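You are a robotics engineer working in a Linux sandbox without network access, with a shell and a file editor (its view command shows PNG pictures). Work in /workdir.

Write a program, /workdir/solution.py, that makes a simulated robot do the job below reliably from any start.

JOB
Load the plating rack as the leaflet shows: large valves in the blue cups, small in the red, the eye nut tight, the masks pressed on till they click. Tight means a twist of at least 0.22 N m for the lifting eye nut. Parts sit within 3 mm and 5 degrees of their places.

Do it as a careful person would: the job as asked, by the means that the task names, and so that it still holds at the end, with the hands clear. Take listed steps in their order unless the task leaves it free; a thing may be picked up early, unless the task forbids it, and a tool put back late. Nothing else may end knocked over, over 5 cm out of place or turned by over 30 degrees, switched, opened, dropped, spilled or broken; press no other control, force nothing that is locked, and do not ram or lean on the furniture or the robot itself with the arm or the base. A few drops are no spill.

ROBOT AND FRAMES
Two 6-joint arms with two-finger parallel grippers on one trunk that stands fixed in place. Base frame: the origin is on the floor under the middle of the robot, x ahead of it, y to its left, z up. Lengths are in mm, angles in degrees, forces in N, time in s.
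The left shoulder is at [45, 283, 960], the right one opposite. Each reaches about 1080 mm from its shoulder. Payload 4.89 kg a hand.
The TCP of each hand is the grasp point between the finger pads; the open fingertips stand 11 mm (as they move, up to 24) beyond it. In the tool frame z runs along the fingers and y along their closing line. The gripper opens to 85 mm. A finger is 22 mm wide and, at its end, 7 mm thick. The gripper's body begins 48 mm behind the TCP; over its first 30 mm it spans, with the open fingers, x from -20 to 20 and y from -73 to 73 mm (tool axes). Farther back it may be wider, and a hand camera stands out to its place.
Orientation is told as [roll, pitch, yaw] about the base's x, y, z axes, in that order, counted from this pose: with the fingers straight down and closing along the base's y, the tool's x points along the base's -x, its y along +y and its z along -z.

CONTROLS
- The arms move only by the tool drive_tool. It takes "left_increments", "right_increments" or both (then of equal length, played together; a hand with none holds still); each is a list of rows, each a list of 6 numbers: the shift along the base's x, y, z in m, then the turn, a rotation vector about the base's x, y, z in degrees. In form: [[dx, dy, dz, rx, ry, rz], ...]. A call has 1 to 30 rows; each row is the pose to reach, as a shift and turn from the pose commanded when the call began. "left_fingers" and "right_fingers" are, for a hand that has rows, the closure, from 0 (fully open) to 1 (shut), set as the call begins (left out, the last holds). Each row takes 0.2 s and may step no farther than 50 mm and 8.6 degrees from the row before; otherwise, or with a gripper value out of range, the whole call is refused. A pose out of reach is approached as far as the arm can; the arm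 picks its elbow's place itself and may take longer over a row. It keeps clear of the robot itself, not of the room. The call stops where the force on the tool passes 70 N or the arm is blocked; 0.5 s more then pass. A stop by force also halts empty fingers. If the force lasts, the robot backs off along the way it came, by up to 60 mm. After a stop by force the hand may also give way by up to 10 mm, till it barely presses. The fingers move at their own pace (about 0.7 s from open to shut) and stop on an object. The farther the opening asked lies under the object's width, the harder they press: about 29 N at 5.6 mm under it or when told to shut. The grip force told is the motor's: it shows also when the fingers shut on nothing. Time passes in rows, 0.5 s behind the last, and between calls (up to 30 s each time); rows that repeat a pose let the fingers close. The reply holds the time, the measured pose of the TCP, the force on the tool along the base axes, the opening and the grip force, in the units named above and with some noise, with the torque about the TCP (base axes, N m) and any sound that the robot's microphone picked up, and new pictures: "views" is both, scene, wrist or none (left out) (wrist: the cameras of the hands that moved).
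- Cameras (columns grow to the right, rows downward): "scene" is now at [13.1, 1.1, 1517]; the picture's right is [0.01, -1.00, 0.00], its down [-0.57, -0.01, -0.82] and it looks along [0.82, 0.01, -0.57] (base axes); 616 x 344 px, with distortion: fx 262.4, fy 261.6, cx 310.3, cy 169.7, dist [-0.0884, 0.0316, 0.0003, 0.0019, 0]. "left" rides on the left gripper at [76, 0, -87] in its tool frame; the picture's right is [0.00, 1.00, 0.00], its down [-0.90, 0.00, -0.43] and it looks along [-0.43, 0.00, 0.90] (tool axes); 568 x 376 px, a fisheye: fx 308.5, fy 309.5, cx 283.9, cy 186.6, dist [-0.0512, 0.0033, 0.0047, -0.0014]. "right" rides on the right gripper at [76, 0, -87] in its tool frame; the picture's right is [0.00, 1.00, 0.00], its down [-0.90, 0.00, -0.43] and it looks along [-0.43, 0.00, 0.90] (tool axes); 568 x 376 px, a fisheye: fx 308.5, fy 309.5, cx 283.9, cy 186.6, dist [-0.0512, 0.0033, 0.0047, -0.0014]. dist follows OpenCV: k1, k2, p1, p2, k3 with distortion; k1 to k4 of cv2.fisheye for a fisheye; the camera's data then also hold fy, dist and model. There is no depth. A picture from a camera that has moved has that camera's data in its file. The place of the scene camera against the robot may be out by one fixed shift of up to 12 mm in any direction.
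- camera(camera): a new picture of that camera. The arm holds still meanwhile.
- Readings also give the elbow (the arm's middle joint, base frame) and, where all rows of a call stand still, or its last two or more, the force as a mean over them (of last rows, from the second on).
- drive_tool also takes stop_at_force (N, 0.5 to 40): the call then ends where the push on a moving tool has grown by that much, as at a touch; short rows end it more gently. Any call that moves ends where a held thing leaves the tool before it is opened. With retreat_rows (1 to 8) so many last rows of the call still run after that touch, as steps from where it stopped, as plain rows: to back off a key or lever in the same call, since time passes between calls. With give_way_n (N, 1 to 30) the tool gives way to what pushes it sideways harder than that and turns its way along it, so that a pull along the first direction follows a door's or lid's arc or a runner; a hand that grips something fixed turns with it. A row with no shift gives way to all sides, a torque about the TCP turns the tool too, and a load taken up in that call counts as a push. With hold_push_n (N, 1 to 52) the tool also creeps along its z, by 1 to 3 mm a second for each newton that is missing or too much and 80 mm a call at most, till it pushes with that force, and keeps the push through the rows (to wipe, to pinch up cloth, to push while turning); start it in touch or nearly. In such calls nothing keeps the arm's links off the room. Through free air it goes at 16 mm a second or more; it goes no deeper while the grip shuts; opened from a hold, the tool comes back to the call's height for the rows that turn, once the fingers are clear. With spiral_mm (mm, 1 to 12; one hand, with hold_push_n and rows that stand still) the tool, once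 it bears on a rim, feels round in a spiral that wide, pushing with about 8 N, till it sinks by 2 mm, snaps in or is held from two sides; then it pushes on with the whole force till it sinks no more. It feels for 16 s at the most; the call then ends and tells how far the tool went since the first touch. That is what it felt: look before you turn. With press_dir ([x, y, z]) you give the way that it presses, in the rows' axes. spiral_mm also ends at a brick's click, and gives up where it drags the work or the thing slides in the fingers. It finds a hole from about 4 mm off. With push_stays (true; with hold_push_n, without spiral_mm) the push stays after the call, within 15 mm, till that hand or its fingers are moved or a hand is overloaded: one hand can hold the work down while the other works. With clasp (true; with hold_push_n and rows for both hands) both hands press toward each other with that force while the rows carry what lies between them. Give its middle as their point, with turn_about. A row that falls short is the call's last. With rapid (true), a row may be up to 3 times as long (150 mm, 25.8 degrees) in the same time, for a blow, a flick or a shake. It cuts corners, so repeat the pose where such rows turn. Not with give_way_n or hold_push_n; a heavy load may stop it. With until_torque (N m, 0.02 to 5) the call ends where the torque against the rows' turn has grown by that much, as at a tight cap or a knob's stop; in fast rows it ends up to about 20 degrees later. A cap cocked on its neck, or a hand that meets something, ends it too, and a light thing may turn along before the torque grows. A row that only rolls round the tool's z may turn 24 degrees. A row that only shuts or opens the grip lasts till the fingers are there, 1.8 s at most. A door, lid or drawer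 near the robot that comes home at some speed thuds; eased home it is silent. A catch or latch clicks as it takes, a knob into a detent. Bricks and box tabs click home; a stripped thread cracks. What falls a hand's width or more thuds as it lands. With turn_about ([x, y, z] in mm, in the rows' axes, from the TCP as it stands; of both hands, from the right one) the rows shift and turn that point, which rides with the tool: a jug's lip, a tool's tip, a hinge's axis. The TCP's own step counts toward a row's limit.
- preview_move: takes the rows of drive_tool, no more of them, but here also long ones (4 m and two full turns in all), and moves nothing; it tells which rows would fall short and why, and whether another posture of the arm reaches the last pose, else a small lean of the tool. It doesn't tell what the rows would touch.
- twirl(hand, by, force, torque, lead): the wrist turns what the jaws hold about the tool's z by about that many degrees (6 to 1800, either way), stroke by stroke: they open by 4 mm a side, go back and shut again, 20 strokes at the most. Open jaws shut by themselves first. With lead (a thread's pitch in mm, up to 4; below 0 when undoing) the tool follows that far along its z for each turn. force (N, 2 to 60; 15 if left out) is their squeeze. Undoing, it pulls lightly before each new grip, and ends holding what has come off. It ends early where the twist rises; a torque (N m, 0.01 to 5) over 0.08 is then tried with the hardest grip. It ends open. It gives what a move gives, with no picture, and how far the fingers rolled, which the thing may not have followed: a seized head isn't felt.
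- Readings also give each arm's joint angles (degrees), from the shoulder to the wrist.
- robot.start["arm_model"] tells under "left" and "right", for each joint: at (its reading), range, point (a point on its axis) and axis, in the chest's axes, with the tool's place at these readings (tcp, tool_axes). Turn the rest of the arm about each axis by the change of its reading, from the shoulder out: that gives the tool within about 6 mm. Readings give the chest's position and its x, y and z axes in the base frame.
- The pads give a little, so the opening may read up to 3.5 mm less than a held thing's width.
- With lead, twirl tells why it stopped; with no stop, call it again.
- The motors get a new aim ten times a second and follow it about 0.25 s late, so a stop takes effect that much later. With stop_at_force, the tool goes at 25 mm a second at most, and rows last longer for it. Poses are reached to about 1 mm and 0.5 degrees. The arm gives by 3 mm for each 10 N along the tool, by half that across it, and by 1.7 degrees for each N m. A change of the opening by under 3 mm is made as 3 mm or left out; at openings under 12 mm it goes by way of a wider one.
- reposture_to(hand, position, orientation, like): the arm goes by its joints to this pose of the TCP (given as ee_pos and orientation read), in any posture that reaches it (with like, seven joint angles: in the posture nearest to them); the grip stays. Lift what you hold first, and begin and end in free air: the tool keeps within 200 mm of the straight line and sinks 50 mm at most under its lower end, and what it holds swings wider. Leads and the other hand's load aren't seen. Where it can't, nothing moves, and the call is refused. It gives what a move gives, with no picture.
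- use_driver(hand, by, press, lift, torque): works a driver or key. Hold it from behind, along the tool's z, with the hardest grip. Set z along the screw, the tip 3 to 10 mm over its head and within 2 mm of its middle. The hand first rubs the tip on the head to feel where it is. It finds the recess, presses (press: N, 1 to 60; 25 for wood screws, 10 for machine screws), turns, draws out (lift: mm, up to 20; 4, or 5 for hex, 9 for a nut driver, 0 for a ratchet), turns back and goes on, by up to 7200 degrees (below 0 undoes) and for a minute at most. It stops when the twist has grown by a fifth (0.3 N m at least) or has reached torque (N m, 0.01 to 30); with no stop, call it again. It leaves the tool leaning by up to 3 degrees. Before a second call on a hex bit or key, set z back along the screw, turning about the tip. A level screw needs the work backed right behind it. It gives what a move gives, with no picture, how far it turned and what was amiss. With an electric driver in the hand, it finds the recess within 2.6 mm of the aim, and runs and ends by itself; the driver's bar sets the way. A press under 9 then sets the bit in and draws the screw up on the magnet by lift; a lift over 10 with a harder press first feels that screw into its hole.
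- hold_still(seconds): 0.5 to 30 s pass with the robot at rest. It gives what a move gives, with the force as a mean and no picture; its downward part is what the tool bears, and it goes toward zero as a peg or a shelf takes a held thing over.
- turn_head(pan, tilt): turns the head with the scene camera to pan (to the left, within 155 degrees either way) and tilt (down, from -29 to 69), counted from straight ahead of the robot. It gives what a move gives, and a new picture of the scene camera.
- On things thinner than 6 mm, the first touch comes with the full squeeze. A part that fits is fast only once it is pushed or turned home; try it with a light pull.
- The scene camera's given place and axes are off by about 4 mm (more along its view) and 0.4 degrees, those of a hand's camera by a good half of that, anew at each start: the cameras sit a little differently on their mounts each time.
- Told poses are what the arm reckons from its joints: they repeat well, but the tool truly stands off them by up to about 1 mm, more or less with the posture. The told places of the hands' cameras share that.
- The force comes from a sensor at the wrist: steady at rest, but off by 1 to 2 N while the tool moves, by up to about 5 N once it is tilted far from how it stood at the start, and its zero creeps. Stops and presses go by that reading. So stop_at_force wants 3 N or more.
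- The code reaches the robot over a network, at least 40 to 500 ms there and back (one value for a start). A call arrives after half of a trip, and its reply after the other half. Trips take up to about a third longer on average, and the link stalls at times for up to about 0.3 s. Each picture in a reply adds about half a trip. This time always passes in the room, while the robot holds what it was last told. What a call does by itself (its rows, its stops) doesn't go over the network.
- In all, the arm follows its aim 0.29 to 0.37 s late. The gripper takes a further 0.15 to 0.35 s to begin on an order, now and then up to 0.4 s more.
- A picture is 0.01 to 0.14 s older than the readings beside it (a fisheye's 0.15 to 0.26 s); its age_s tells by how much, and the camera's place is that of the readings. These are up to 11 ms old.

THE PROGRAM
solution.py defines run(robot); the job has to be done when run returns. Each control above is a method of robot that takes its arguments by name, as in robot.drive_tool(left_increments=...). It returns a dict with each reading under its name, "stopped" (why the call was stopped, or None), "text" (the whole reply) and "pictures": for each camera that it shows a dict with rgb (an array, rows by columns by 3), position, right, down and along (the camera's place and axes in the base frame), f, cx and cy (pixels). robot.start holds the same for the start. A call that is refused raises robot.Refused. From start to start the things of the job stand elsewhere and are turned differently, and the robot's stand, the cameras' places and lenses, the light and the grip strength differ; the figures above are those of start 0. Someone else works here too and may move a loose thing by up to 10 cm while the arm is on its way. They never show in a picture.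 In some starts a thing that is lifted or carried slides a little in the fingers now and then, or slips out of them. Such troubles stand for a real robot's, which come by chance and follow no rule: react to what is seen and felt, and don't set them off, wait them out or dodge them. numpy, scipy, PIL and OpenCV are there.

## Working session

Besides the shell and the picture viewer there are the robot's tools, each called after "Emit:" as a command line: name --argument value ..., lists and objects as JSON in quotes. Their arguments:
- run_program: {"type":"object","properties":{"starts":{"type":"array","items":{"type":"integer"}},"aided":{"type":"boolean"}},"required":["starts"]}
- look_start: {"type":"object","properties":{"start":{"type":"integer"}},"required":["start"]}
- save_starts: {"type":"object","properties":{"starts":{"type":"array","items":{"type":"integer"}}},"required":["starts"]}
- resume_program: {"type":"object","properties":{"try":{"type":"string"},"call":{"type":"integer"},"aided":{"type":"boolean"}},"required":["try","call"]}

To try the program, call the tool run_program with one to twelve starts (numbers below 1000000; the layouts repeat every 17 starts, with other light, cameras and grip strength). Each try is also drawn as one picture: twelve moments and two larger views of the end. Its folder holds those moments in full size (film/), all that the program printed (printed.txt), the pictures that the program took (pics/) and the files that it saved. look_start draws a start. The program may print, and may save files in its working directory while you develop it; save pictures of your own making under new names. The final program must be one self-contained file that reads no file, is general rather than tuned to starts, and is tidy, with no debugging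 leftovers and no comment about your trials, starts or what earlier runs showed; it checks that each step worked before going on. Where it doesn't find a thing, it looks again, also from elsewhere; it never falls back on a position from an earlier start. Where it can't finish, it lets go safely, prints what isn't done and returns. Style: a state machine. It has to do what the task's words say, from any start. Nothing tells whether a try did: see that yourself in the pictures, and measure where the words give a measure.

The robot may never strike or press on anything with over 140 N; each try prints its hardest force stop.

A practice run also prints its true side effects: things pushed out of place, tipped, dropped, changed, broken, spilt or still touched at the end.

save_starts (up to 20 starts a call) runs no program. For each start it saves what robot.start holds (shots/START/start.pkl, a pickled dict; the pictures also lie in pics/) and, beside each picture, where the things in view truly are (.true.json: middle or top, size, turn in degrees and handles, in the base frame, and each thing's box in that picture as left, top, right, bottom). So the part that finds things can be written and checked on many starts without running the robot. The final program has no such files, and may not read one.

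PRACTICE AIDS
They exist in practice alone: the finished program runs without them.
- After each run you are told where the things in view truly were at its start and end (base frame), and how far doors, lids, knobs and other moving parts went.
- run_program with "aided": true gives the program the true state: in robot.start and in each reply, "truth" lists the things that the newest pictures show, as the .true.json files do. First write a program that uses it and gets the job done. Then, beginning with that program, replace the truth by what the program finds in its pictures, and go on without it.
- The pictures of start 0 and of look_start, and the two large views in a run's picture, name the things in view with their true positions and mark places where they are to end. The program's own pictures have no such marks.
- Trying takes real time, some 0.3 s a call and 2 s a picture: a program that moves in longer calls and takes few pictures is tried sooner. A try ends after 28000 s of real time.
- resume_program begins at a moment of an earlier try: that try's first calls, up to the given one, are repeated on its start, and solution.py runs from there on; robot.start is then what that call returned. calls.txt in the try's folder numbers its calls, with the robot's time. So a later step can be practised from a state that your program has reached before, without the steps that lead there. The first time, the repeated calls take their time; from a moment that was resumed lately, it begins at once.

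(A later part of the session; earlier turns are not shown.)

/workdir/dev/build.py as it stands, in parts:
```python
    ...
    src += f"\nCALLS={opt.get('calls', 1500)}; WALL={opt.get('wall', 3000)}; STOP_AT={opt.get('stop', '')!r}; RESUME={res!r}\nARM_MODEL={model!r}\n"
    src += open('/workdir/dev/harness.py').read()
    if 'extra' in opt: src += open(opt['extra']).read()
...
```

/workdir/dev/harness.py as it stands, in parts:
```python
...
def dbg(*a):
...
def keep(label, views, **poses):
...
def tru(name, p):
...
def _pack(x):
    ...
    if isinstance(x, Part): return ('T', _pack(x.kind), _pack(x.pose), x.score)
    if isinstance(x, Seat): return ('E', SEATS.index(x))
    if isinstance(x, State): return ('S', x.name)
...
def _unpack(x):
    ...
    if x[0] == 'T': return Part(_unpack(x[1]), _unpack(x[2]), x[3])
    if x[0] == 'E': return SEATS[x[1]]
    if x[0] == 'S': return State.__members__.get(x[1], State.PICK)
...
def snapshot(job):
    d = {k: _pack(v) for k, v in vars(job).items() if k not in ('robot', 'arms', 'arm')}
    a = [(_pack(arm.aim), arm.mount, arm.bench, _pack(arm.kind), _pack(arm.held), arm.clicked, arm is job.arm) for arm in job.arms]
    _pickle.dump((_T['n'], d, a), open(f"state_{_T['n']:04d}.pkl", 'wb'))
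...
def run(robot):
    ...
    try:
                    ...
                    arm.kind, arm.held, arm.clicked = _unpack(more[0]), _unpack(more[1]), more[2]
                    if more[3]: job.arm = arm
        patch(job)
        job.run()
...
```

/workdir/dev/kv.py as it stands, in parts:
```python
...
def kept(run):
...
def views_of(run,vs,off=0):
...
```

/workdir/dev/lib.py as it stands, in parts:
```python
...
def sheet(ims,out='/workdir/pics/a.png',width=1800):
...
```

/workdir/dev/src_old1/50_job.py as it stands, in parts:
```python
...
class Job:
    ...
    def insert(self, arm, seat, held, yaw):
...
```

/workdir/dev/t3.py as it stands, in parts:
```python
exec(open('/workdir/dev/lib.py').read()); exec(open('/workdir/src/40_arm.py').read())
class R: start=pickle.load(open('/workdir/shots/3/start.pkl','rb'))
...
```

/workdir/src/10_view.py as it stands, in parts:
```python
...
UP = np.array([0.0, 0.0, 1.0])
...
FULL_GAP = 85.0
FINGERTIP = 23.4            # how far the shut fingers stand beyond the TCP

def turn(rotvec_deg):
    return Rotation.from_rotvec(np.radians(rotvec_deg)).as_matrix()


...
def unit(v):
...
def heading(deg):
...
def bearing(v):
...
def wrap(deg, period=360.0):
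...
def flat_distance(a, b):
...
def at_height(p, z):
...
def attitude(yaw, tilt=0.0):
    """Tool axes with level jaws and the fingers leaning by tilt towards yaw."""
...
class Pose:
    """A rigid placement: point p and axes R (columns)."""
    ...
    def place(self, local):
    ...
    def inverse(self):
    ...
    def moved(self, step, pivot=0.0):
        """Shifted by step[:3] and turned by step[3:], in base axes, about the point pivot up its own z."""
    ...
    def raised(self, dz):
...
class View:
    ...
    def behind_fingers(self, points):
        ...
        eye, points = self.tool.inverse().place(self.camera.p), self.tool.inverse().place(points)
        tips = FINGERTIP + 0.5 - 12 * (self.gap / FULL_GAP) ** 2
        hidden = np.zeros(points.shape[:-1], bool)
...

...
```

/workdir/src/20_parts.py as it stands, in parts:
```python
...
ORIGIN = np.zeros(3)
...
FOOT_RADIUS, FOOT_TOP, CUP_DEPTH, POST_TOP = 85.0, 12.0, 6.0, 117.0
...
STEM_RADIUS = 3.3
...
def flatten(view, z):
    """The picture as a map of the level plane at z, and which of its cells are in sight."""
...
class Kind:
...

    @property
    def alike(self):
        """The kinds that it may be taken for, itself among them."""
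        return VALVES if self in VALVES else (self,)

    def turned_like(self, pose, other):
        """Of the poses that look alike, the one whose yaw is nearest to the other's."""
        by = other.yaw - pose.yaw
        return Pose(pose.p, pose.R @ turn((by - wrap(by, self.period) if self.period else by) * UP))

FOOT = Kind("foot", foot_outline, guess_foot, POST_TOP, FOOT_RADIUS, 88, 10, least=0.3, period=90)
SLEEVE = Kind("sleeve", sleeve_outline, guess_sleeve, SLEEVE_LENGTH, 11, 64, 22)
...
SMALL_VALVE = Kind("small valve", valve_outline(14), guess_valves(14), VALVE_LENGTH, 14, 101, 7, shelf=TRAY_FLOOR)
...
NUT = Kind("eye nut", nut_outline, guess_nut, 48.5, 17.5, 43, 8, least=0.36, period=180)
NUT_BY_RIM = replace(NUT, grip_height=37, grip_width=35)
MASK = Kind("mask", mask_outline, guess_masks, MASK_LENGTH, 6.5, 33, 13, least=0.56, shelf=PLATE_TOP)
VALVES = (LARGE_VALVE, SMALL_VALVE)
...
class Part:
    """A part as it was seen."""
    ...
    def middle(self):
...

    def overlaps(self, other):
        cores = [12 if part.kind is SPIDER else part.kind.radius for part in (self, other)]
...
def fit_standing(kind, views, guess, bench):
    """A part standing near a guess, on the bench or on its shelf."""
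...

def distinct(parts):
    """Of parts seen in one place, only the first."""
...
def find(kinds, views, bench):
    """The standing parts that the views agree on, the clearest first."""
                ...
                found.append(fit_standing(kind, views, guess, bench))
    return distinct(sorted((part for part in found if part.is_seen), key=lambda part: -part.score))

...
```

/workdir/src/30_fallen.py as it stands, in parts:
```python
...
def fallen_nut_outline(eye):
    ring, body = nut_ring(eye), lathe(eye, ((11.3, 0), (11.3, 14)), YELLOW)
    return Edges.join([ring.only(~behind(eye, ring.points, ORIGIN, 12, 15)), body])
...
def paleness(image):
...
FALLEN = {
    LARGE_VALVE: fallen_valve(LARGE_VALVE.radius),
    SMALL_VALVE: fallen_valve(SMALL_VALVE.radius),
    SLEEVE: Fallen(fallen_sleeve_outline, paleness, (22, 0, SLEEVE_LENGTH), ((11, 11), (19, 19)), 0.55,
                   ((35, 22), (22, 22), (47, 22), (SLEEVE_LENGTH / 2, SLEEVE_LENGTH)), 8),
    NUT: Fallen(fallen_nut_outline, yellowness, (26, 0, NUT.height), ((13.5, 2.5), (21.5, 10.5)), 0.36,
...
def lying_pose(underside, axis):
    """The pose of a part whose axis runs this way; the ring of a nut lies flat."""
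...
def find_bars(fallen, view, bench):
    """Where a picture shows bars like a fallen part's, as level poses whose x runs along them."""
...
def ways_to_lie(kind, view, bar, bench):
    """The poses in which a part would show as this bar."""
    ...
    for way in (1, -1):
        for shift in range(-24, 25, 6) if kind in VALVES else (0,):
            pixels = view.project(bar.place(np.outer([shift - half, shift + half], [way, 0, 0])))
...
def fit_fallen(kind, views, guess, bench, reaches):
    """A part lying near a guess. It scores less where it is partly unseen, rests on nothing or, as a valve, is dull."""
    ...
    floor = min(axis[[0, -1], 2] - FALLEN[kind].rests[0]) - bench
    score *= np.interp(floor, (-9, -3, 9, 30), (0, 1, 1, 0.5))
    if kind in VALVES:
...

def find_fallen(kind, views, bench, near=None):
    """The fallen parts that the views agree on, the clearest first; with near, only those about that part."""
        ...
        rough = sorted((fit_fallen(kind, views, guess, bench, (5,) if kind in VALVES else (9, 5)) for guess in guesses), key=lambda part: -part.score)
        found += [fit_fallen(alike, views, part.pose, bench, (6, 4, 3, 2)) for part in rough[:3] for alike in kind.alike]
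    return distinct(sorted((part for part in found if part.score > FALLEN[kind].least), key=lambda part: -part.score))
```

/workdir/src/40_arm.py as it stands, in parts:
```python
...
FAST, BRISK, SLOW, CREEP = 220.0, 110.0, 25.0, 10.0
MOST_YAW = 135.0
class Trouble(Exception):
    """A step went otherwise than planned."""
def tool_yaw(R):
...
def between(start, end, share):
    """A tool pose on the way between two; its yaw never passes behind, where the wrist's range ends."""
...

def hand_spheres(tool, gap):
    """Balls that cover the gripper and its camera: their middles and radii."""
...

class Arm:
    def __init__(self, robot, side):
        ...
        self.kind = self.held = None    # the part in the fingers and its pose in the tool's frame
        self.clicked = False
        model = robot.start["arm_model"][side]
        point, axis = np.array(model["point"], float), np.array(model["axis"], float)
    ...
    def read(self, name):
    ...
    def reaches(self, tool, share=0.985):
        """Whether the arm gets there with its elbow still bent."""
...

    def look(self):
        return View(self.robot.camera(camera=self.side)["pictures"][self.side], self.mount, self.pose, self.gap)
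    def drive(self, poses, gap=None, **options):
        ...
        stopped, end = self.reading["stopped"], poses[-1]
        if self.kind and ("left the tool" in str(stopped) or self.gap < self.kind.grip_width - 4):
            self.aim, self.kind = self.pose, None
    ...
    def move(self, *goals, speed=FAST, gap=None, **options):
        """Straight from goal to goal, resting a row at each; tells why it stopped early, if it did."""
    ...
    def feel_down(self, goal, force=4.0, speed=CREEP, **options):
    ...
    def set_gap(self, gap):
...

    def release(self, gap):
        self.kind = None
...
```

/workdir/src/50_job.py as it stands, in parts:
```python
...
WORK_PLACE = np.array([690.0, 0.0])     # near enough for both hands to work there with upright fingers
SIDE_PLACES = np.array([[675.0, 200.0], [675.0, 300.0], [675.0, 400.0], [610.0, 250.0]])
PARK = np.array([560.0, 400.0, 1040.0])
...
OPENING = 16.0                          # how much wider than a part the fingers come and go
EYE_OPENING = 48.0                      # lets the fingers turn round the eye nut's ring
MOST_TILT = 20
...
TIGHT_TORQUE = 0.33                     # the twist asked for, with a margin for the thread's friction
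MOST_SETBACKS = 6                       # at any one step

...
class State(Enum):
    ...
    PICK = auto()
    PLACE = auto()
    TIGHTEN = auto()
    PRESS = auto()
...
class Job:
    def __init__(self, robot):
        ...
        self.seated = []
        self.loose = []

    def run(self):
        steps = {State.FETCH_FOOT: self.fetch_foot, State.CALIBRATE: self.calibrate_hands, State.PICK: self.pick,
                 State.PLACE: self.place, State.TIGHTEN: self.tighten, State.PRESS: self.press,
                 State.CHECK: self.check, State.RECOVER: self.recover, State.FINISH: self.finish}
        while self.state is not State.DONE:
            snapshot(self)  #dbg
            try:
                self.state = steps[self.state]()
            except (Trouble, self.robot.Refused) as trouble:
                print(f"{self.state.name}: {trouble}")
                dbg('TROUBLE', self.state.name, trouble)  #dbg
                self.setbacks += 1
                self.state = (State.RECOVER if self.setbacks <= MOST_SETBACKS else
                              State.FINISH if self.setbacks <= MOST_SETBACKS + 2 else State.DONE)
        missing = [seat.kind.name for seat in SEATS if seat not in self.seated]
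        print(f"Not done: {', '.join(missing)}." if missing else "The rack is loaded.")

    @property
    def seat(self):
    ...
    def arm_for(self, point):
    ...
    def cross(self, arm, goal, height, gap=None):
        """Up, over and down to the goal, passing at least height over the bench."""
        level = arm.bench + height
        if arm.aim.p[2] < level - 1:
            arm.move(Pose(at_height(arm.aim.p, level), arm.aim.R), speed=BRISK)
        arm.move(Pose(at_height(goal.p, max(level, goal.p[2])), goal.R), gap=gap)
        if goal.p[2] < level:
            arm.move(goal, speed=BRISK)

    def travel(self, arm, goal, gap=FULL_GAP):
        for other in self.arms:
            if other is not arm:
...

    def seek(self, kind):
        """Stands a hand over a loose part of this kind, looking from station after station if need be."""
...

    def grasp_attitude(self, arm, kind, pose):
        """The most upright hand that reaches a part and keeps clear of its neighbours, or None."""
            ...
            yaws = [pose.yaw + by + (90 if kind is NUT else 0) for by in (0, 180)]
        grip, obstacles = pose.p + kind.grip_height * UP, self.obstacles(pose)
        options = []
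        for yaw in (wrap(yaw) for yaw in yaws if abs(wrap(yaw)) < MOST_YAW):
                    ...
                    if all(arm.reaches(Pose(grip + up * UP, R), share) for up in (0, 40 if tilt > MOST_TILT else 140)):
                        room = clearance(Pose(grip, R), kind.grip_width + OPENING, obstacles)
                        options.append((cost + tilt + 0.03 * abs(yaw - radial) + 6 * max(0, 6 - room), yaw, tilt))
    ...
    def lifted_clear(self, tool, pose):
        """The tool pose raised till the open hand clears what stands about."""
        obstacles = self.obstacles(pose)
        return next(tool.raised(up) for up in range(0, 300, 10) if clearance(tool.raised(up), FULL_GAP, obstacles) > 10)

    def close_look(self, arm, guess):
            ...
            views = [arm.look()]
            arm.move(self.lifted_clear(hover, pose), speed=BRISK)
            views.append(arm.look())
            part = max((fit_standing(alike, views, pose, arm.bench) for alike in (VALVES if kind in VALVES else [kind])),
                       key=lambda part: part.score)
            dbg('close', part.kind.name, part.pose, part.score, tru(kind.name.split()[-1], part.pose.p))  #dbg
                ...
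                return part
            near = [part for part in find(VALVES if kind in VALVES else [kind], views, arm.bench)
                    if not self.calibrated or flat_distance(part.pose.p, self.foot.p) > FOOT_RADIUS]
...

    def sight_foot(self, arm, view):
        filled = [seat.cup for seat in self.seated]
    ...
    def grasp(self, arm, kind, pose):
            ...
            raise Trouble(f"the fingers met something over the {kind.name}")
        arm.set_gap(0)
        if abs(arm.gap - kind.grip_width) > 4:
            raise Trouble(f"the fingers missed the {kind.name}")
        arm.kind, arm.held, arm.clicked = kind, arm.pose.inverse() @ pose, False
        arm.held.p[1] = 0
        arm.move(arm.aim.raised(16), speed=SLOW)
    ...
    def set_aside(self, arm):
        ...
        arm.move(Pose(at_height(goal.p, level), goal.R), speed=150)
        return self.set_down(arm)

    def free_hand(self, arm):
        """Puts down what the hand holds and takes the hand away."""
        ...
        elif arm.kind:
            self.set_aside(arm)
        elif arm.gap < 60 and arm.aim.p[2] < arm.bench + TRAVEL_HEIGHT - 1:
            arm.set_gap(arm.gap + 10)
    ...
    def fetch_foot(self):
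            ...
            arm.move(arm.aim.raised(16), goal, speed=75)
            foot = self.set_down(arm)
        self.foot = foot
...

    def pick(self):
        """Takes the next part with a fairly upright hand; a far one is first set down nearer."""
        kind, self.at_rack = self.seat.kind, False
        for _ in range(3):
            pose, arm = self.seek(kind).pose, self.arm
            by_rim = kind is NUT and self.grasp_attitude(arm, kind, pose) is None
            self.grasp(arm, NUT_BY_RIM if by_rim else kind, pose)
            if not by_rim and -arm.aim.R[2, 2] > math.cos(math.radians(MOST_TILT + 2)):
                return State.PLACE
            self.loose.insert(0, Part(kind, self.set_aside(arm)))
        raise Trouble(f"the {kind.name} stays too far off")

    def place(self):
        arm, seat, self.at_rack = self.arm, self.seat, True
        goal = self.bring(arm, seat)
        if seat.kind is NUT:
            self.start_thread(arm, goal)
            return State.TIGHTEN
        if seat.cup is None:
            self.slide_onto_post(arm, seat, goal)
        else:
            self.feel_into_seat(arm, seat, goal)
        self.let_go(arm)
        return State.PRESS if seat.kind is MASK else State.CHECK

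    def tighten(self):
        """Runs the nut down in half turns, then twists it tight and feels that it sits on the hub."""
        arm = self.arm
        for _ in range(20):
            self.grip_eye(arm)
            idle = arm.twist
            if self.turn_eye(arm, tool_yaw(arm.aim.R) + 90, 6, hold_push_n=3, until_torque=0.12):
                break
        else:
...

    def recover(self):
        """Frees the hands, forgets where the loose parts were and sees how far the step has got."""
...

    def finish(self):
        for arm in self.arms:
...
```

```bash
cd /workdir && python - <<'E'
def sub(s,a,b,n=1):
    assert s.count(a)>=1,a
    return s.replace(a,b)
def cut(s,a,b,new):
    i=s.index(a); j=s.index(b,i); return s[:i]+new+s[j:]

# ---- view
s=open('src/10_view.py').read()
s=sub(s,'''def turn(rotvec_deg):''','''def fingertip(gap):
    return FINGERTIP - 12 * (gap / FULL_GAP) ** 2


def turn(rotvec_deg):''')
s=sub(s,"tips = FINGERTIP + 0.5 - 12 * (self.gap / FULL_GAP) ** 2","tips = fingertip(self.gap) + 0.5")
open('src/10_view.py','w').write(s)

# ---- parts
s=open('src/20_parts.py').read()
s=sub(s,'''    def overlaps(self, other):''','''    @property
    def column(self):
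        """An upright cylinder round what is tall of it: x, y, top and radius."""
        if self.has_fallen:
            return (*self.middle[:2], self.middle[2] + self.kind.radius, self.kind.height / 2)
        radius = STEM_RADIUS if self.kind in VALVES else self.kind.radius
        return (*self.pose.p[:2], self.pose.p[2] + self.kind.height, radius)

    def overlaps(self, other):''')
s=sub(s,"for alike in","for alike in") if False else s
open('src/20_parts.py','w').write(s)

# ---- fallen
s=open('src/30_fallen.py').read()
s=sub(s,"range(-24, 25, 6) if","(-18, -6, 6, 18) if")
s=sub(s,"((11.3, 0), (11.3, 14))","((11.5, 0), (11.5, 13.6))")
s=s[:s.index('def find_fallen(')]+'''def polish(part, views, bench):
    """Fits a fallen part anew from poses all round its own, as long as that makes it clearer."""
    for _ in range(4):
        side, axis = part.pose.R[:, 1], part.pose.R[:, 2]
        shifts = [5 * axis, 12 * axis, 3 * side, 3 * UP]
        turns = [8 * UP, 180 * UP] + [5 * side] * (part.kind in VALVES)
        steps = [np.r_[shift, ORIGIN] for shift in shifts] + [np.r_[ORIGIN, by] for by in turns]
        best = clearest(fit_fallen(kind, views, part.pose.moved(way * step, kind.height / 2), bench, (4, 2))
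                        for kind in part.kind.alike for step in steps for way in (1, -1))[0]
        if best.score < part.score + 0.005:
            break
        part = best
    return part


def find_fallen(kind, views, bench, near=None):
    """The fallen parts that the views agree on, the clearest first; with near, only those about that part."""
    found = [fit_fallen(kind, views, near.pose, bench, (6, 4, 2))] if near else []
    for view in views:
        for bar in find_bars(FALLEN[kind], view, bench):
            if near is None or flat_distance(bar.p, near.middle) < 60:
                rough = clearest(fit_fallen(kind, views, pose, bench, (6,)) for pose in ways_to_lie(kind, view, bar, bench))
                found += [fit_fallen(kind, views, part.pose, bench, (6, 4, 2)) for part in rough[:3]]
    found = [polish(part, views, bench) for part in distinct(clearest(found))[:6]]
    return distinct(clearest(part for part in found if part.score > FALLEN[kind].least))


@dataclass(frozen=True, eq=False)
class Pinch:
    """A way to take a fallen part between level jaws."""
    hold: tuple
    tool: Pose


def pinches(part):
    fallen = FALLEN[part.kind]
    for height, width in fallen.holds:
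        across = 90 if width == part.kind.height else 0
        for yaw in (wrap(bearing(part.pose.R[:, 2]) + across + flip) for flip in (0, 180)):
            for tilt in range(-55, 56, 5):
                R = attitude(yaw, tilt)
                lowest_corner = 11 * abs(R[2, 0]) - fingertip(width) * R[2, 2]
                point = part.pose.place(height * UP) - 0.2 * tilt * heading(yaw) + (lowest_corner - fallen.bite) * UP
                yield Pinch((height, width), Pose(point, R))
'''
s=sub(s,"score *= np.interp(floor, (-9, -3, 9, 30), (0, 1, 1, 0.5))","score *= np.interp(floor, (-9, -3, 9, 30), (0, 1, 1, 0.5))")
open('src/30_fallen.py','w').write(s)
s=open('src/20_parts.py').read()
s=sub(s,'''def distinct(parts):''','''def clearest(parts):
    return sorted(parts, key=lambda part: -part.score)


def distinct(parts):''')
s=sub(s,"distinct(sorted((part for part in found if part.is_seen), key=lambda part: -part.score))","distinct(clearest(part for part in found if part.is_seen))")
open('src/20_parts.py','w').write(s)

# ---- arm
s=open('src/40_arm.py').read()
s=cut(s,'def hand_spheres(','class Arm:','''def hand_balls(gap):
    """Balls that cover the wrist, the gripper and its camera: x, y, z in the tool's frame, and radius."""
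    balls = [(0, 0, -242, 62), (0, 0, -190, 50), (0, 0, -135, 45), (0, 0, -80, 38), (76, 0, -97, 28)]
    for side in (1, -1):
        balls += [(x, side * (gap / 2 + 4), z, 4) for x in (-8, 0, 8) for z in (20, 13, 6)]
        balls += [(0, side * (gap / 2 + 9), -6, 14), (0, side * (gap / 2 + 18), -28, 21), (0, side * 48, -62, 26)]
    return np.array(balls, float)


def clearances(tool, balls, columns):
    """How far balls that ride on the tool keep from each of these upright cylinders."""
    middles, columns = tool.place(balls[:, :3]), np.array(columns, float).reshape(-1, 1, 4)
    aside = np.linalg.norm(middles[:, :2] - columns[..., :2], axis=-1) - columns[..., 3]
    above = middles[:, 2] - columns[..., 2]
    return (np.hypot(np.maximum(aside, 0), np.maximum(above, 0)) - balls[:, 3]).min(1)


def clearance(tool, balls, columns):
    return clearances(tool, balls, columns).min(initial=1e3)


def floor_at(z):
    return (0, 0, z, 1e4)


def can_stand(held, gap):
    """Whether a part that sits like this in the fingers can be stood on the bench."""
    tool = held.inverse()
    return tool.lean > 180 - 58 and clearance(tool, hand_balls(gap), [floor_at(0)]) > 2.5


''')
s=sub(s,'''        self.clicked = False
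''','''        self.width = 0.0                # of that part, where it is held
        self.clicked = False
''')
s=sub(s,"self.gap < self.kind.grip_width - 4","self.gap < self.width - 4")
s=sub(s,'''    def look(self):''','''    def drawn_in(self, tool):
        """The pose, drawn towards the shoulder as far as the arm needs to reach it."""
        back = unit(at_height(self.shoulder - tool.p, 0))
        nearer = (Pose(tool.p + by * back, tool.R) for by in range(0, 300, 4))
        return next((pose for pose in nearer if self.reaches(pose, 0.996)), tool)

    def look(self):''')
s=sub(s,'''    def release(self, gap):''','''    def take(self, kind, pose, width):
        """Shuts the fingers on a part that is this wide between them."""
        self.set_gap(0)
        if not -4 < self.gap - width < 3:
            raise Trouble(f"the fingers missed the {kind.name}")
        self.kind, self.held, self.width, self.clicked = kind, self.pose.inverse() @ pose, width, False

    def release(self, gap):''')
open('src/40_arm.py','w').write(s)

# ---- job
s=open('src/50_job.py').read()
s=sub(s,"SIDE_PLACES = np.array([[675.0, 200.0], [675.0, 300.0], [675.0, 400.0], [610.0, 250.0]])","SIDE_PLACES = np.array([(x, y) for x in (675.0, 625.0) for y in (280.0, 350.0, 210.0, 420.0, 490.0)])")
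s=sub(s,"MOST_SETBACKS = 6 ","MOST_SETBACKS = 14")
s=sub(s,'''EYE_OPENING =''','''NARROW_OPENING = 10.0                   # the same for a fallen part, which may lie close by something
LOW_THINGS = 32.0                       # the height of the tray's wall, and of all that lies about
EYE_OPENING =''')
s=sub(s,'''    PLACE = auto()
''','''    STAND_UP = auto()
    PLACE = auto()
''')
s=sub(s,'''        self.loose = []

    def run''','''        self.loose = []                 # the parts that were seen standing about
        self.fallen = []                # and those that seem to lie, to be dealt with first
        self.blocked = []               # the pinches that have not reached a fallen part

    def run''')
s=cut(s,"        steps = {State.FETCH_FOOT","        missing = [",'''        steps = {State.FETCH_FOOT: self.fetch_foot, State.CALIBRATE: self.calibrate_hands, State.PICK: self.pick,
                 State.STAND_UP: self.stand_up, State.PLACE: self.place, State.TIGHTEN: self.tighten,
                 State.PRESS: self.press, State.CHECK: self.check, State.RECOVER: self.recover,
                 State.FINISH: self.finish}
        while self.state is not State.DONE:
            snapshot(self)  #dbg
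            try:
                self.state = steps[self.state]()
            except (Trouble, self.robot.Refused) as trouble:
                print(f"{self.state.name}: {trouble}")
                dbg('TROUBLE', self.state.name, trouble)  #dbg
                self.state = State.RECOVER
            if self.state in (State.RECOVER, State.STAND_UP):
                self.setbacks += 1
                if self.setbacks > MOST_SETBACKS:
                    self.state = State.FINISH if self.setbacks <= MOST_SETBACKS + 2 else State.DONE
''')
s=cut(s,"        level = arm.bench + height\n","    def travel(",'''        level = arm.bench + height
        if arm.aim.p[2] < level - 1:
            arm.move(arm.drawn_in(Pose(at_height(arm.aim.p, level), arm.aim.R)), speed=BRISK)
        over = arm.drawn_in(Pose(at_height(goal.p, max(level, goal.p[2])), goal.R))
        arm.move(over, speed=BRISK if arm.kind else FAST, gap=gap)
        if goal.p[2] < level:
            arm.move(arm.drawn_in(goal), speed=BRISK)

''')
s=cut(s,"    def seek(self","    def grasp_attitude(",'''    def survey_fallen(self, arm, station, kind):
        """What one hand takes for fallen parts, with a third look from nearer the robot."""
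        x, y, tilt = np.mean(station, 0)
        views = self.station_views(arm, [*station, (x - 80, y, tilt)])
        keep('fallen survey', views)  #dbg
        found = find_fallen(kind, views, arm.bench)[:3]
        for part in found: dbg('  fallen', part.kind.name, part.middle, part.pose.lean, part.score, tru(kind.name.split()[-1], part.middle))  #dbg
        return found

    def seek(self, kind):
        """A loose part of this kind, or else a fallen one, with a hand standing over it."""
        places = [(arm, station) for station in STATIONS for arm in self.arms[::-1 if kind in VALVES else 1]]
        surveys, searches = list(places), list(places) if kind in FALLEN else []
        for _ in range(60):
            guess = next(iter(self.fallen + [part for part in self.loose if part.kind is kind]), None)
            if guess:
                (self.fallen if guess.has_fallen else self.loose).remove(guess)
                self.arm = self.arm_for(guess.middle)
                part = (self.look_at_fallen if guess.has_fallen else self.close_look)(self.arm, guess)
                if part:
                    return part
            elif surveys:
                self.survey(*surveys.pop(0))
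            elif searches:
                self.fallen = self.survey_fallen(*searches.pop(0), kind)
        raise Trouble(f"no {kind.name} is to be seen")

    @property
    def rack_columns(self):
        if not self.calibrated:
            return []
        x, y, z = self.foot.p
        return [(x, y, z + FOOT_TOP, FOOT_RADIUS), (x, y, z + POST_TOP, 5),
                *(Part(seat.kind, self.foot @ seat.pose).column for seat in self.seated)]

    def obstacles(self, but):
        """The rack and all parts but the one with this pose, as upright cylinders."""
        return self.rack_columns + [part.column for part in self.loose + self.fallen[:1]
                                    if flat_distance(part.pose.p, but.p) > 8]

''')
s=sub(s,"clearance(Pose(grip, R), kind.grip_width + OPENING, obstacles)","clearance(Pose(grip, R), balls, obstacles)")
s=sub(s,'''        grip, obstacles = pose.p + kind.grip_height * UP, self.obstacles(pose)
''','''        grip, balls, obstacles = pose.p + kind.grip_height * UP, hand_balls(kind.grip_width + OPENING), self.obstacles(pose)
''')
s=sub(s,'''        obstacles = self.obstacles(pose)
        return next(tool.raised(up) for up in range(0, 300, 10) if clearance(tool.raised(up), FULL_GAP, obstacles) > 10)''','''        balls, obstacles = hand_balls(FULL_GAP), self.obstacles(pose)
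        return next(tool.raised(up) for up in range(0, 300, 10) if clearance(tool.raised(up), balls, obstacles) > 10)''')
s=sub(s,'''            part = max((fit_standing(alike, views, pose, arm.bench) for alike in (VALVES if kind in VALVES else [kind])),
                       key=lambda part: part.score)''','''            part = clearest(fit_standing(alike, views, pose, arm.bench) for alike in kind.alike)[0]''')
s=sub(s,"find(VALVES if kind in VALVES else [kind], views, arm.bench)","find(kind.alike, views, arm.bench)")
s=sub(s,"arm.move(self.lifted_clear(hover, pose), speed=BRISK)","arm.move(arm.drawn_in(self.lifted_clear(hover, pose)), speed=BRISK)")
s=sub(s,'''    def sight_foot(self''','''    def look_at_fallen(self, arm, guess):
        """Looks from above and from either side of a fallen part; gives it, or None."""
        radial = bearing(guess.middle - arm.shoulder)
        hovers = [Pose(guess.middle - R @ [25, 0, 90], R) for R in (attitude(radial, tilt) for tilt in range(0, 41, 5))]
        hover = next((pose for pose in hovers if arm.reaches(pose.raised(30), 0.96)), hovers[-1])
        views = []
        for offset in (40 * guess.pose.R[:, 1], -40 * guess.pose.R[:, 1], 35 * heading(bearing(guess.pose.R[:, 2]))):
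            self.travel(arm, self.lifted_clear(Pose(hover.p + offset, hover.R), guess.pose))
            views.append(arm.look())
        found = find_fallen(guess.kind, views, arm.bench, guess)
        keep('fallen close', views, at=Pose(guess.middle), guess=guess.pose)  #dbg
        for part in found: dbg('  close fallen', part.kind.name, part.middle, bearing(part.pose.R[:, 2]), part.pose.lean, part.score, tru(guess.kind.name.split()[-1], part.middle))  #dbg
        return found[0] if found else None

    def sight_foot(self''')
s=cut(s,"        arm.set_gap(0)\n        if abs(arm.gap - kind.grip_width)","    def free_hand(",'''        arm.take(kind, pose, kind.grip_width)
        arm.held.p[1] = 0
        arm.move(arm.aim.raised(16), speed=SLOW)

    def choose_pinch(self, arm, part):
        """The best way to take a fallen part, and the standing parts that are in that way."""
        radial, options = bearing(part.middle - arm.shoulder), []
        for pinch in pinches(part):
            tool, balls = pinch.tool, hand_balls(pinch.hold[1] + NARROW_OPENING)
            yaw = tool_yaw(tool.R)
            if max(abs(yaw), abs(yaw - radial)) > MOST_YAW or not all(arm.reaches(tool.raised(up), 0.993) for up in (0, 30)):
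                continue
            rack = clearances(tool, balls, self.rack_columns)
            if rack[1:].min() < 1:
                continue
            room = clearances(tool, balls, [other.column for other in self.loose])
            cost = (0.3 * (180 - tool.lean) + 3 * FALLEN[part.kind].holds.index(pinch.hold)
                    + 35 * (not can_stand(tool.inverse() @ part.pose, pinch.hold[1]))
                    + 8 * np.clip(5 - np.r_[rack, room], 0, 5).sum()
                    + 3 * max(0, LOW_THINGS - clearance(tool, balls[:5], [floor_at(arm.bench)]))
                    + sum(45 * (pinch.hold == tried.hold) + 15 * (tool.R[:, 2] @ tried.tool.R[:, 2] > 0.93)
                          for tried in self.blocked))
            options.append((cost, pinch, [other for other, apart in zip(self.loose, room) if apart < 2]))
        if not options:
            raise Trouble(f"the fallen {part.kind.name} is out of reach")
        dbg('pinch', *[(round(c), p.hold, round(tool_yaw(p.tool.R)), round(180 - p.tool.lean), len(b)) for c, p, b in sorted(options, key=lambda o: o[0])[:3]])  #dbg
        return min(options, key=lambda option: option[0])[1:]

    def pick_up_fallen(self, arm, part, pinch):
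        """Feels its way down to a fallen part and lifts it; tells whether the fingers got there."""
        tool, width = pinch.tool, pinch.hold[1]
        self.travel(arm, Pose(at_height(tool.p, arm.bench + TRAVEL_HEIGHT), tool.R), width + NARROW_OPENING)
        if not arm.move(arm.drawn_in(tool.raised(50)), tool.raised(16), speed=SLOW, stop_at_force=7):
            arm.feel_down(tool, 5)
        dbg('pinch over', arm.pose.p - tool.p, arm.force)  #dbg
        if arm.pose.p[2] - tool.p[2] > 2.5:
            arm.move(arm.aim.raised(25), speed=SLOW)
            return False
        arm.take(part.kind, part.pose, width)
        arm.move(arm.aim.raised(30), speed=SLOW)
        return True

    def let_go(self, arm):
        top = (arm.aim @ arm.held).place(arm.kind.height * UP)
        arm.release(arm.width + OPENING)
        arm.move(arm.aim.raised(max(top[2] - arm.aim.p[2], -10) + 32), speed=60)

    def set_down(self, arm, goal):
        """Lowers the held part till it rests, with the tool about at the goal, and lets go."""
        force = 12 if arm.kind is FOOT else 5
        if not arm.move(goal.raised(10), speed=SLOW, stop_at_force=force):
            arm.feel_down(goal.raised(-6), force, 12)
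        dbg('set down over', arm.pose.p - goal.p, arm.force)  #dbg
        self.let_go(arm)

    def set_foot_down(self, arm):
        foot = arm.aim @ arm.held
        self.set_down(arm, arm.aim.raised(arm.bench - foot.p[2]))
        return Pose(at_height(foot.p, arm.bench), turn(foot.yaw * UP))

    def side_place(self, arm, obstacles):
        """A free place for the held part: standing if it can, or else lying handy for being stood up."""
        rest, balls, options = Pose(ORIGIN), hand_balls(arm.width + OPENING), []
        if not can_stand(arm.held, arm.width):
            low, high = FALLEN[arm.kind].rests[0]
            rest = lying_pose(low * UP, np.array([arm.kind.height, 0, high - low]))
        for rank, spot in enumerate(SIDE_PLACES * [1, arm.outward]):
            for yaw in range(-120, 121, 15):
                by = wrap(yaw - tool_yaw(rest.R @ arm.held.R.T))
                pose = Pose(at_height(spot, arm.bench), turn(by * UP)) @ rest
                x, y, _, radius = Part(arm.kind, pose).column
                room = min(clearance(pose @ arm.held.inverse(), balls, obstacles) + 50,
                           *(flat_distance((x, y), other) - other[3] - radius for other in obstacles))
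                options.append((rank + 0.1 * abs(by if rest.lean else yaw) - min(room, 80), pose))
        return min(options, key=lambda option: option[0])[1]

    def set_aside(self, arm, kind):
        """Puts the held part, which is of this kind, on a free spot of the bench and notes it there."""
        obstacles = self.obstacles(arm.aim @ arm.held)
        part = Part(kind, self.side_place(arm, obstacles))
        goal = part.pose @ arm.held.inverse()
        tallest = max((other.column[2] for other in self.loose if other.pose.p[1] * arm.outward > 0), default=0)
        obstacles.append(floor_at(max(tallest, arm.bench + LOW_THINGS)))
        balls = np.vstack([hand_balls(arm.width), [(*arm.held.place(up * UP), 12) for up in (0, kind.height)]])
        way = [between(arm.aim, goal, share) for share in np.linspace(0, 1, 12)]
        height = next(height for height in range(60, 400, 10) if all(
            clearance(Pose(at_height(tool.p, arm.bench + height), tool.R), balls, obstacles) > 5 for tool in way))
        dbg('aside', part.pose, goal, height)  #dbg
        arm.move(arm.drawn_in(arm.aim.raised(20)), speed=40)
        self.cross(arm, Pose(at_height(goal.p, min(arm.bench + height, goal.p[2] + 45)), goal.R), height)
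        self.set_down(arm, goal)
        (self.fallen if part.has_fallen else self.loose).insert(0, part)

''')
s=sub(s,"            self.set_down(arm)\n        elif arm.kind and","            self.set_foot_down(arm)\n        elif arm.kind and")
s=sub(s,"            self.set_aside(arm)\n","            self.set_aside(arm, NUT if arm.kind is NUT_BY_RIM else arm.kind)\n")
s=sub(s,"foot = self.set_down(arm)","foot = self.set_foot_down(arm)")
s=sub(s,'''        arm.set_gap(0)
        if abs(arm.gap - NUT.grip_width) > 4:
            raise Trouble("the fingers missed the eye nut's ring")
        arm.kind, arm.held = NUT, arm.pose.inverse() @ eye
''','''        arm.take(NUT, eye, NUT.grip_width)
''')
s=cut(s,"    def pick(self):","    def place(self):",'''    def pick(self):
        """Takes the next part with a fairly upright hand; a far one is first set down nearer."""
        kind, self.at_rack = self.seat.kind, False
        for _ in range(3):
            part, arm = self.seek(kind), self.arm
            if part.has_fallen:
                self.fallen = [part]
                return State.STAND_UP
            by_rim = kind is NUT and self.grasp_attitude(arm, kind, part.pose) is None
            self.grasp(arm, NUT_BY_RIM if by_rim else kind, part.pose)
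            if not by_rim and 180 - arm.aim.lean < MOST_TILT + 2:
                return State.PLACE
            self.set_aside(arm, kind)
        raise Trouble(f"the {kind.name} stays too far off")

    def stand_up(self):
        """One move towards standing a fallen part up: clearing the way to it, laying it handier, or raising it."""
        arm, part = self.arm, self.fallen[0]
        pinch, in_the_way = self.choose_pinch(arm, part)
        if in_the_way:
            self.loose.remove(in_the_way[0])
            other = self.close_look(arm, in_the_way[0])
            if other:
                self.grasp(arm, other.kind, other.pose)
                self.set_aside(arm, other.kind)
            return State.PICK
        self.blocked.append(pinch)
        if self.pick_up_fallen(arm, part, pinch):
            self.fallen, self.blocked = [], []
            self.set_aside(arm, part.kind)
        return State.PICK

''')
s=cut(s,"    def recover(self):","    def finish(self):",'''    def review_valves(self, arm):
        """Sees which valves still stand in their cups, and whether one lies across the foot."""
        self.seated = [seat for seat in self.seated if seat not in VALVE_SEATS or self.is_seated(arm, seat)]
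        x, y = self.foot.p[0], self.foot.p[1] * arm.outward
        found = self.survey_fallen(arm, [(x + 20, y + 55, 0), (x + 20, y - 55, 0)], SMALL_VALVE)
        self.fallen += [part for part in found if flat_distance(part.middle, self.foot.p) < FOOT_RADIUS + 40]

    def recover(self):
        """Frees the hands, looks about anew and sees how far the step has got."""
        for arm in self.arms:
            self.free_hand(arm)
        if not self.calibrated:
            return State.FETCH_FOOT
        arm, seat = self.arm, self.seat
        if not seat:
            return State.FINISH
        self.foot = FOOT.turned_like(self.find_foot(arm, self.foot.p).pose, self.foot)
        if seat.kind is NUT and self.eye:
            return State.TIGHTEN
        if self.at_rack and seat.kind is not NUT and self.is_seated(arm, seat):
            return State.PRESS if seat.kind is MASK else self.step_done()
        if seat in VALVE_SEATS or seat is HUB_SEAT:
            self.review_valves(arm)
        for station in STATIONS[:2]:
            self.survey(arm, station)
        return State.PICK

''')
open('src/50_job.py','w').write(s)

s=open('dev/harness.py').read()
s=sub(s,"    if isinstance(x, Seat): return","    if isinstance(x, Pinch): return ('N', x.hold, _pack(x.tool))\n    if isinstance(x, Seat): return")
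s=sub(s,"    if x[0] == 'E':","    if x[0] == 'N': return Pinch(x[1], _unpack(x[2]))\n    if x[0] == 'E':")
s=sub(s,"                    if more[3]: job.arm = arm","                    if more[3]: job.arm = arm\n                    arm.width = more[4] if len(more) > 4 else arm.kind.grip_width if arm.kind else 0")
s=sub(s,"arm.clicked, arm is job.arm)","arm.clicked, arm is job.arm, arm.width)")
open('dev/harness.py','w').write(s)
E
python dev/build.py dev && (python dev/t13.py v 018_start9:312,316,321 018_start14:326,330 > /tmp/o1 2>&1 &
python dev/t13.py m 018_start9:147,172 |grep -v ' l0 ' > /tmp/o2 2>&1; python dev/t13.py s 018_start9:147,156,164,172 >> /tmp/o2 2>&1; wait); cat /tmp/o1 /tmp/o2 | cut -c1-110; grep -h "fingers=1.0" runs/016_start14/log.txt | sed 's/.* g //' | tr '\n' ';'; ls runs/016_start1{1,3,5}/state* | tail -150 | awk -F/ '{print $2,$3}' | sed 's/state_//;s/.pkl//' | awk '{a[$1]=a[$1]" "$2} END{for(k in a) print k,a[k]}'; grep -h -A1 TROUBLE runs/016_start1{1,3,5}/log.txt | cut -c1-120 | head -30
```

```text
1794 lines
018_start9 312 fallen survey 11.1s [((714.0, 240.0, 751.0), 98), ((846.0, 197.0, 761.0), 106), ((888.0, 266.0,
   small valve [847. 170. 762.] b66 l105 0.53 ('exhaust valve', 106, array([-0.8, -1.2,  1. ]))
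   small valve [888. 264. 753.] b26 l93 0.53 ('exhaust valve', 96, array([-0.3, -2.1, -0. ]))
   small valve [849. 193. 759.] b48 l106 0.52 ('exhaust valve', 106, array([ 2.6, -3.5, -2.2]))
   small valve [816. 230. 757.] b-77 l106 0.34 ??
   small valve [871. 182. 764.] b-14 l107 0.31 (' intake valve', 0, array([  8. ,   4. , -32.4]))
018_start9 316 fallen survey 9.5s [((714.0, 240.0, 751.0), 98), ((846.0, 197.0, 761.0), 106), ((888.0, 266.0, 
   large valve [714. 239. 751.] b-174 l95 0.61 (' intake valve', 98, array([ 0.2, -0.7,  0.4]))
   large valve [757. 242. 752.] b-178 l96 0.45 ??
   small valve [823. 234. 756.] b-85 l85 0.39 ??
   small valve [848. 195. 764.] b49 l105 0.36 ('exhaust valve', 106, array([ 1.9, -1.8,  2.7]))
   small valve [871. 210. 763.] b-140 l86 0.31 ??
018_start9 321 fallen close 9.2s [((714.0, 240.0, 751.0), 98), ((846.0, 197.0, 761.0), 106), ((888.0, 266.0, 7
   large valve [714. 239. 750.] b-174 l99 0.60 (' intake valve', 98, array([ 0.1, -1. , -1.2]))
   small valve [852. 168. 757.] b80 l91 0.40 ('exhaust valve', 106, array([ 4.3, -3.1, -3.9]))
   small valve [858. 201. 757.] b-95 l94 0.39 ('exhaust valve', 106, array([12.1,  4.1, -4.3]))
   small valve [822. 199. 766.] b103 l84 0.34 ??
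   small valve [882. 222. 760.] b-147 l82 0.33 ??
018_start14 326 fallen survey 9.4s [((728.0, 34.0, 762.0), 81), ((822.0, 87.0, 760.0), 109), ((908.0, 203.0, 7
   large valve [823.  90. 762.] b-90 l113 0.50 (' intake valve', 109, array([0.7, 3. , 2.3]))
   small valve [897. 235. 763.] b69 l104 0.46 ??
   small valve [888. 213. 768.] b80 l83 0.45 ??
   small valve [ 951. -113.  761.] b91 l80 0.35 ??
018_start14 330 fallen survey 9.4s [((728.0, 34.0, 762.0), 81), ((822.0, 87.0, 760.0), 109), ((908.0, 203.0, 7
   small valve [732.  33. 759.] b-113 l83 0.56 ('exhaust valve', 81, array([ 4.1, -0.8, -3.5]))
   large valve [712.   7. 776.] b85 l77 0.51 ??
   small valve [787. 136. 757.] b167 l84 0.50 ??
   small valve [888. 170. 759.] b70 l98 0.49 ??
   large valve [887. 240. 776.] b100 l67 0.43 ??
018_start9 147 fallen survey 2.1s [((990.0, -309.0, 747.0), 90), ((851.0, -290.0, 754.0), 90)]
   mask [ 852. -289.  754.] b-39 l91 0.83 ('tip mask', 90, array([1.1, 0.7, 0.2]))
   mask [ 877. -301.  747.] b-107 l89 0.78 ??
   mask [ 993. -308.  744.] b109 l89 0.69 ('tip mask', 90, array([ 3.3,  1.3, -3.2]))
018_start9 172 fallen close 2.3s [((990.0, -309.0, 747.0), 90), ((851.0, -290.0, 754.0), 90)]
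   mask [ 851. -289.  756.] b-39 l92 0.90 ('tip mask', 90, array([0.2, 0.9, 2. ]))
   mask [ 993. -307.  746.] b106 l91 0.76 ('tip mask', 90, array([ 2.7,  1.7, -1.1]))
   mask [ 876. -301.  749.] b-106 l90 0.74 ??
   mask [ 880. -190.  751.] b-145 l84 0.61 ??
018_start9 147 fallen survey 3.7s [((1007.0, -394.0, 751.0), 90)]
   sleeve [ 941. -188.  769.] b0 l0 0.42 ??
018_start9 156 fallen close 2.9s [((1007.0, -394.0, 751.0), 90)]
   sleeve [1006. -393.  753.] b34 l91 0.80 ('spacer sleeve', 90, array([-0.6,  1.3,  1.6]))
018_start9 164 fallen close 3.9s [((1007.0, -394.0, 751.0), 90)]
018_start9 172 fallen close 3.4s [((1007.0, -394.0, 751.0), 90)]
10.1 32.6 ;0.0 26.7 ;0.0 26.5 ;22.1 32.6 ;6.3 32.0 ;6.3 31.7 ;6.3 31.7 ;6.3 32.0 ;6.3 31.9 ;6.3 31.8 ;6.3 31.6 ;6.3 31.7 ;23.5 33.0 ;35.3 32.8 ;8.0 33.2 ;8.0 32.7 ;8.0 32.5 ;8.0 32.6 ;8.0 32.7 ;8.0 32.7 ;8.0 33.1 ;8.0 32.7 ;8.0 33.1 ;8.0 33.0 ;8.0 33.2 ;8.0 32.9 ;0.0 26.7 ;12.8 32.9 ;0.0 26.3 ;12.8 32.7 ;0.0 26.2 ;12.8 32.1 ;0.0 26.8 ;12.8 32.8 ;0.0 26.8 ;12.8 32.8 ;0.0 25.4 ;12.8 32.8 ;0.0 26.1 ;12.8 33.2 ;0.0 26.1 ;12.8 32.8 ;0.0 26.0 ;016_start15  0000 0017 0045 0059 0069 0071 0086 0095 0097 0107 0116 0118 0128 0137 0139 0149 0158 0160 0170 0179 0181 0191 0200 0202 0212 0221 0223 0233 0242 0244 0255 0264 0266 0292 0301 0366 0376 0385 0390 0392 0402 0411 0417 0419 0429 0438 0443 0445 0455 0456 0471 0485 0494 0499 0501 0511 0520 0525 0527 0537 0546 0551 0553 0563 0572 0577 0579 0615 0616 0645 0646 0675 0676 0705 0706 0735 0736 0765 0766 0795
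016_start11  0509 0519 0528 0533 0535 0545 0554 0559 0561 0571 0573 0586 0616 0617 0646 0647 0676 0677 0706 0707 0736 0737 0766
016_start13  0000 0017 0045 0059 0069 0071 0086 0095 0097 0107 0116 0118 0128 0137 0139 0149 0158 0160 0170 0179 0181 0191 0200 0202 0212 0221 0223 0233 0242 0244 0255 0264 0266 0276 0277 0282 0297 0298 0327 0328 0363 0364 0379 0380 0395 0396 0425
   [573] TROUBLE PLACE the part has slipped out of the fingers
   [573] STATE RECOVER 18 wall 1749
--
   [616] TROUBLE PICK no mask is to be seen
   [616] STATE RECOVER 18 wall 1837
--
   [646] TROUBLE PICK no mask is to be seen
   [646] STATE RECOVER 18 wall 1899
--
   [676] TROUBLE PICK no mask is to be seen
   [676] STATE RECOVER 18 wall 1961
--
   [706] TROUBLE PICK no mask is to be seen
   [706] STATE RECOVER 18 wall 2022
--
   [736] TROUBLE PICK no mask is to be seen
   [736] STATE RECOVER 18 wall 2081
--
   [766] TROUBLE PICK no mask is to be seen
   [766] STATE FINISH 18 wall 2142
--
   [277] TROUBLE PLACE the part has slipped out of the fingers
   [277] STATE RECOVER 10 wall 629
--
   [297] TROUBLE PICK the arm fell short of its aim
   [297] STATE RECOVER 10 wall 672
--
   [327] TROUBLE PICK no eye nut is to be seen
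   [327] STATE RECOVER 10 wall 736
--
```

```bash
cd /workdir && sed -i 's/if not -4 < self.gap - width < 3:/if not -2.3 < self.gap - width < 3:/' src/40_arm.py && python - <<'E'
import sys; sys.argv=['x']
exec(open('/workdir/dev/kv.py').read())
ims=[]
for n in (147,164):
    label,vs,P=[k for k in kept('018_start9') if n==k[1][0][0]][0]; views=views_of('018_start9',vs)
    for v in views:
        im,seen=flatten(v,751); B=find_bars(FALLEN[SLEEVE],v,740)
        print([(b.p[:2],round(b.yaw)) for b in B])
        sl=(slice(250,370),slice(110,230))
        f=paleness(im); g=im.min(-1)/im.max(-1)
        for x in (im[...,::-1],np.dstack([(f-np.median(f))*3+100]*3),np.dstack([im.min(-1)]*3)):
            ims.append(cv2.resize(np.clip(x*(0.5+0.5*seen[...,None]),0,255).astype(np.uint8)[sl],None,fx=2.4,fy=2.4))
sheet(ims)
E
```

```text
[(array([739.5,  20. ]), 124), (array([756.,  38.]), 157), (array([ 879. , -260.5]), 46), (array([715.5, -62.5]), 46), (array([ 858., -328.]), 95), (array([ 871.5, -122.5]), 33), (array([ 802.5, -125.5]), 149), (array([ 900. , -221.5]), 120)]
[(array([735. ,  24.5]), 66), (array([ 880.5, -263.5]), 46), (array([ 858., -328.]), 95), (array([ 864. , -260.5]), 103), (array([1000.5, -407.5]), 8), (array([ 982.5, -347.5]), 83), (array([1024.5, -299.5]), 12), (array([1023. , -323.5]), 157)]
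[(array([ 856.5, -182.5]), 108), (array([ 870. , -260.5]), 83), (array([ 906., -202.]), 29), (array([1002. , -404.5]), 12), (array([ 838.5, -191.5]), 25), (array([ 910.5, -169. ]), 8), (array([ 856.5, -208. ]), 74), (array([ 952.5, -322. ]), 21)]
[(array([ 862.5, -190. ]), 95), (array([1000.5, -407.5]), 8), (array([1021.5, -328. ]), 149), (array([ 900. , -203.5]), 41), (array([ 982.5, -347.5]), 83), (array([ 910.5, -232. ]), 178), (array([1024.5, -299.5]), 12), (array([ 952.5, -323.5]), 25)]<stdin>:10: RuntimeWarning: invalid value encountered in divide
```

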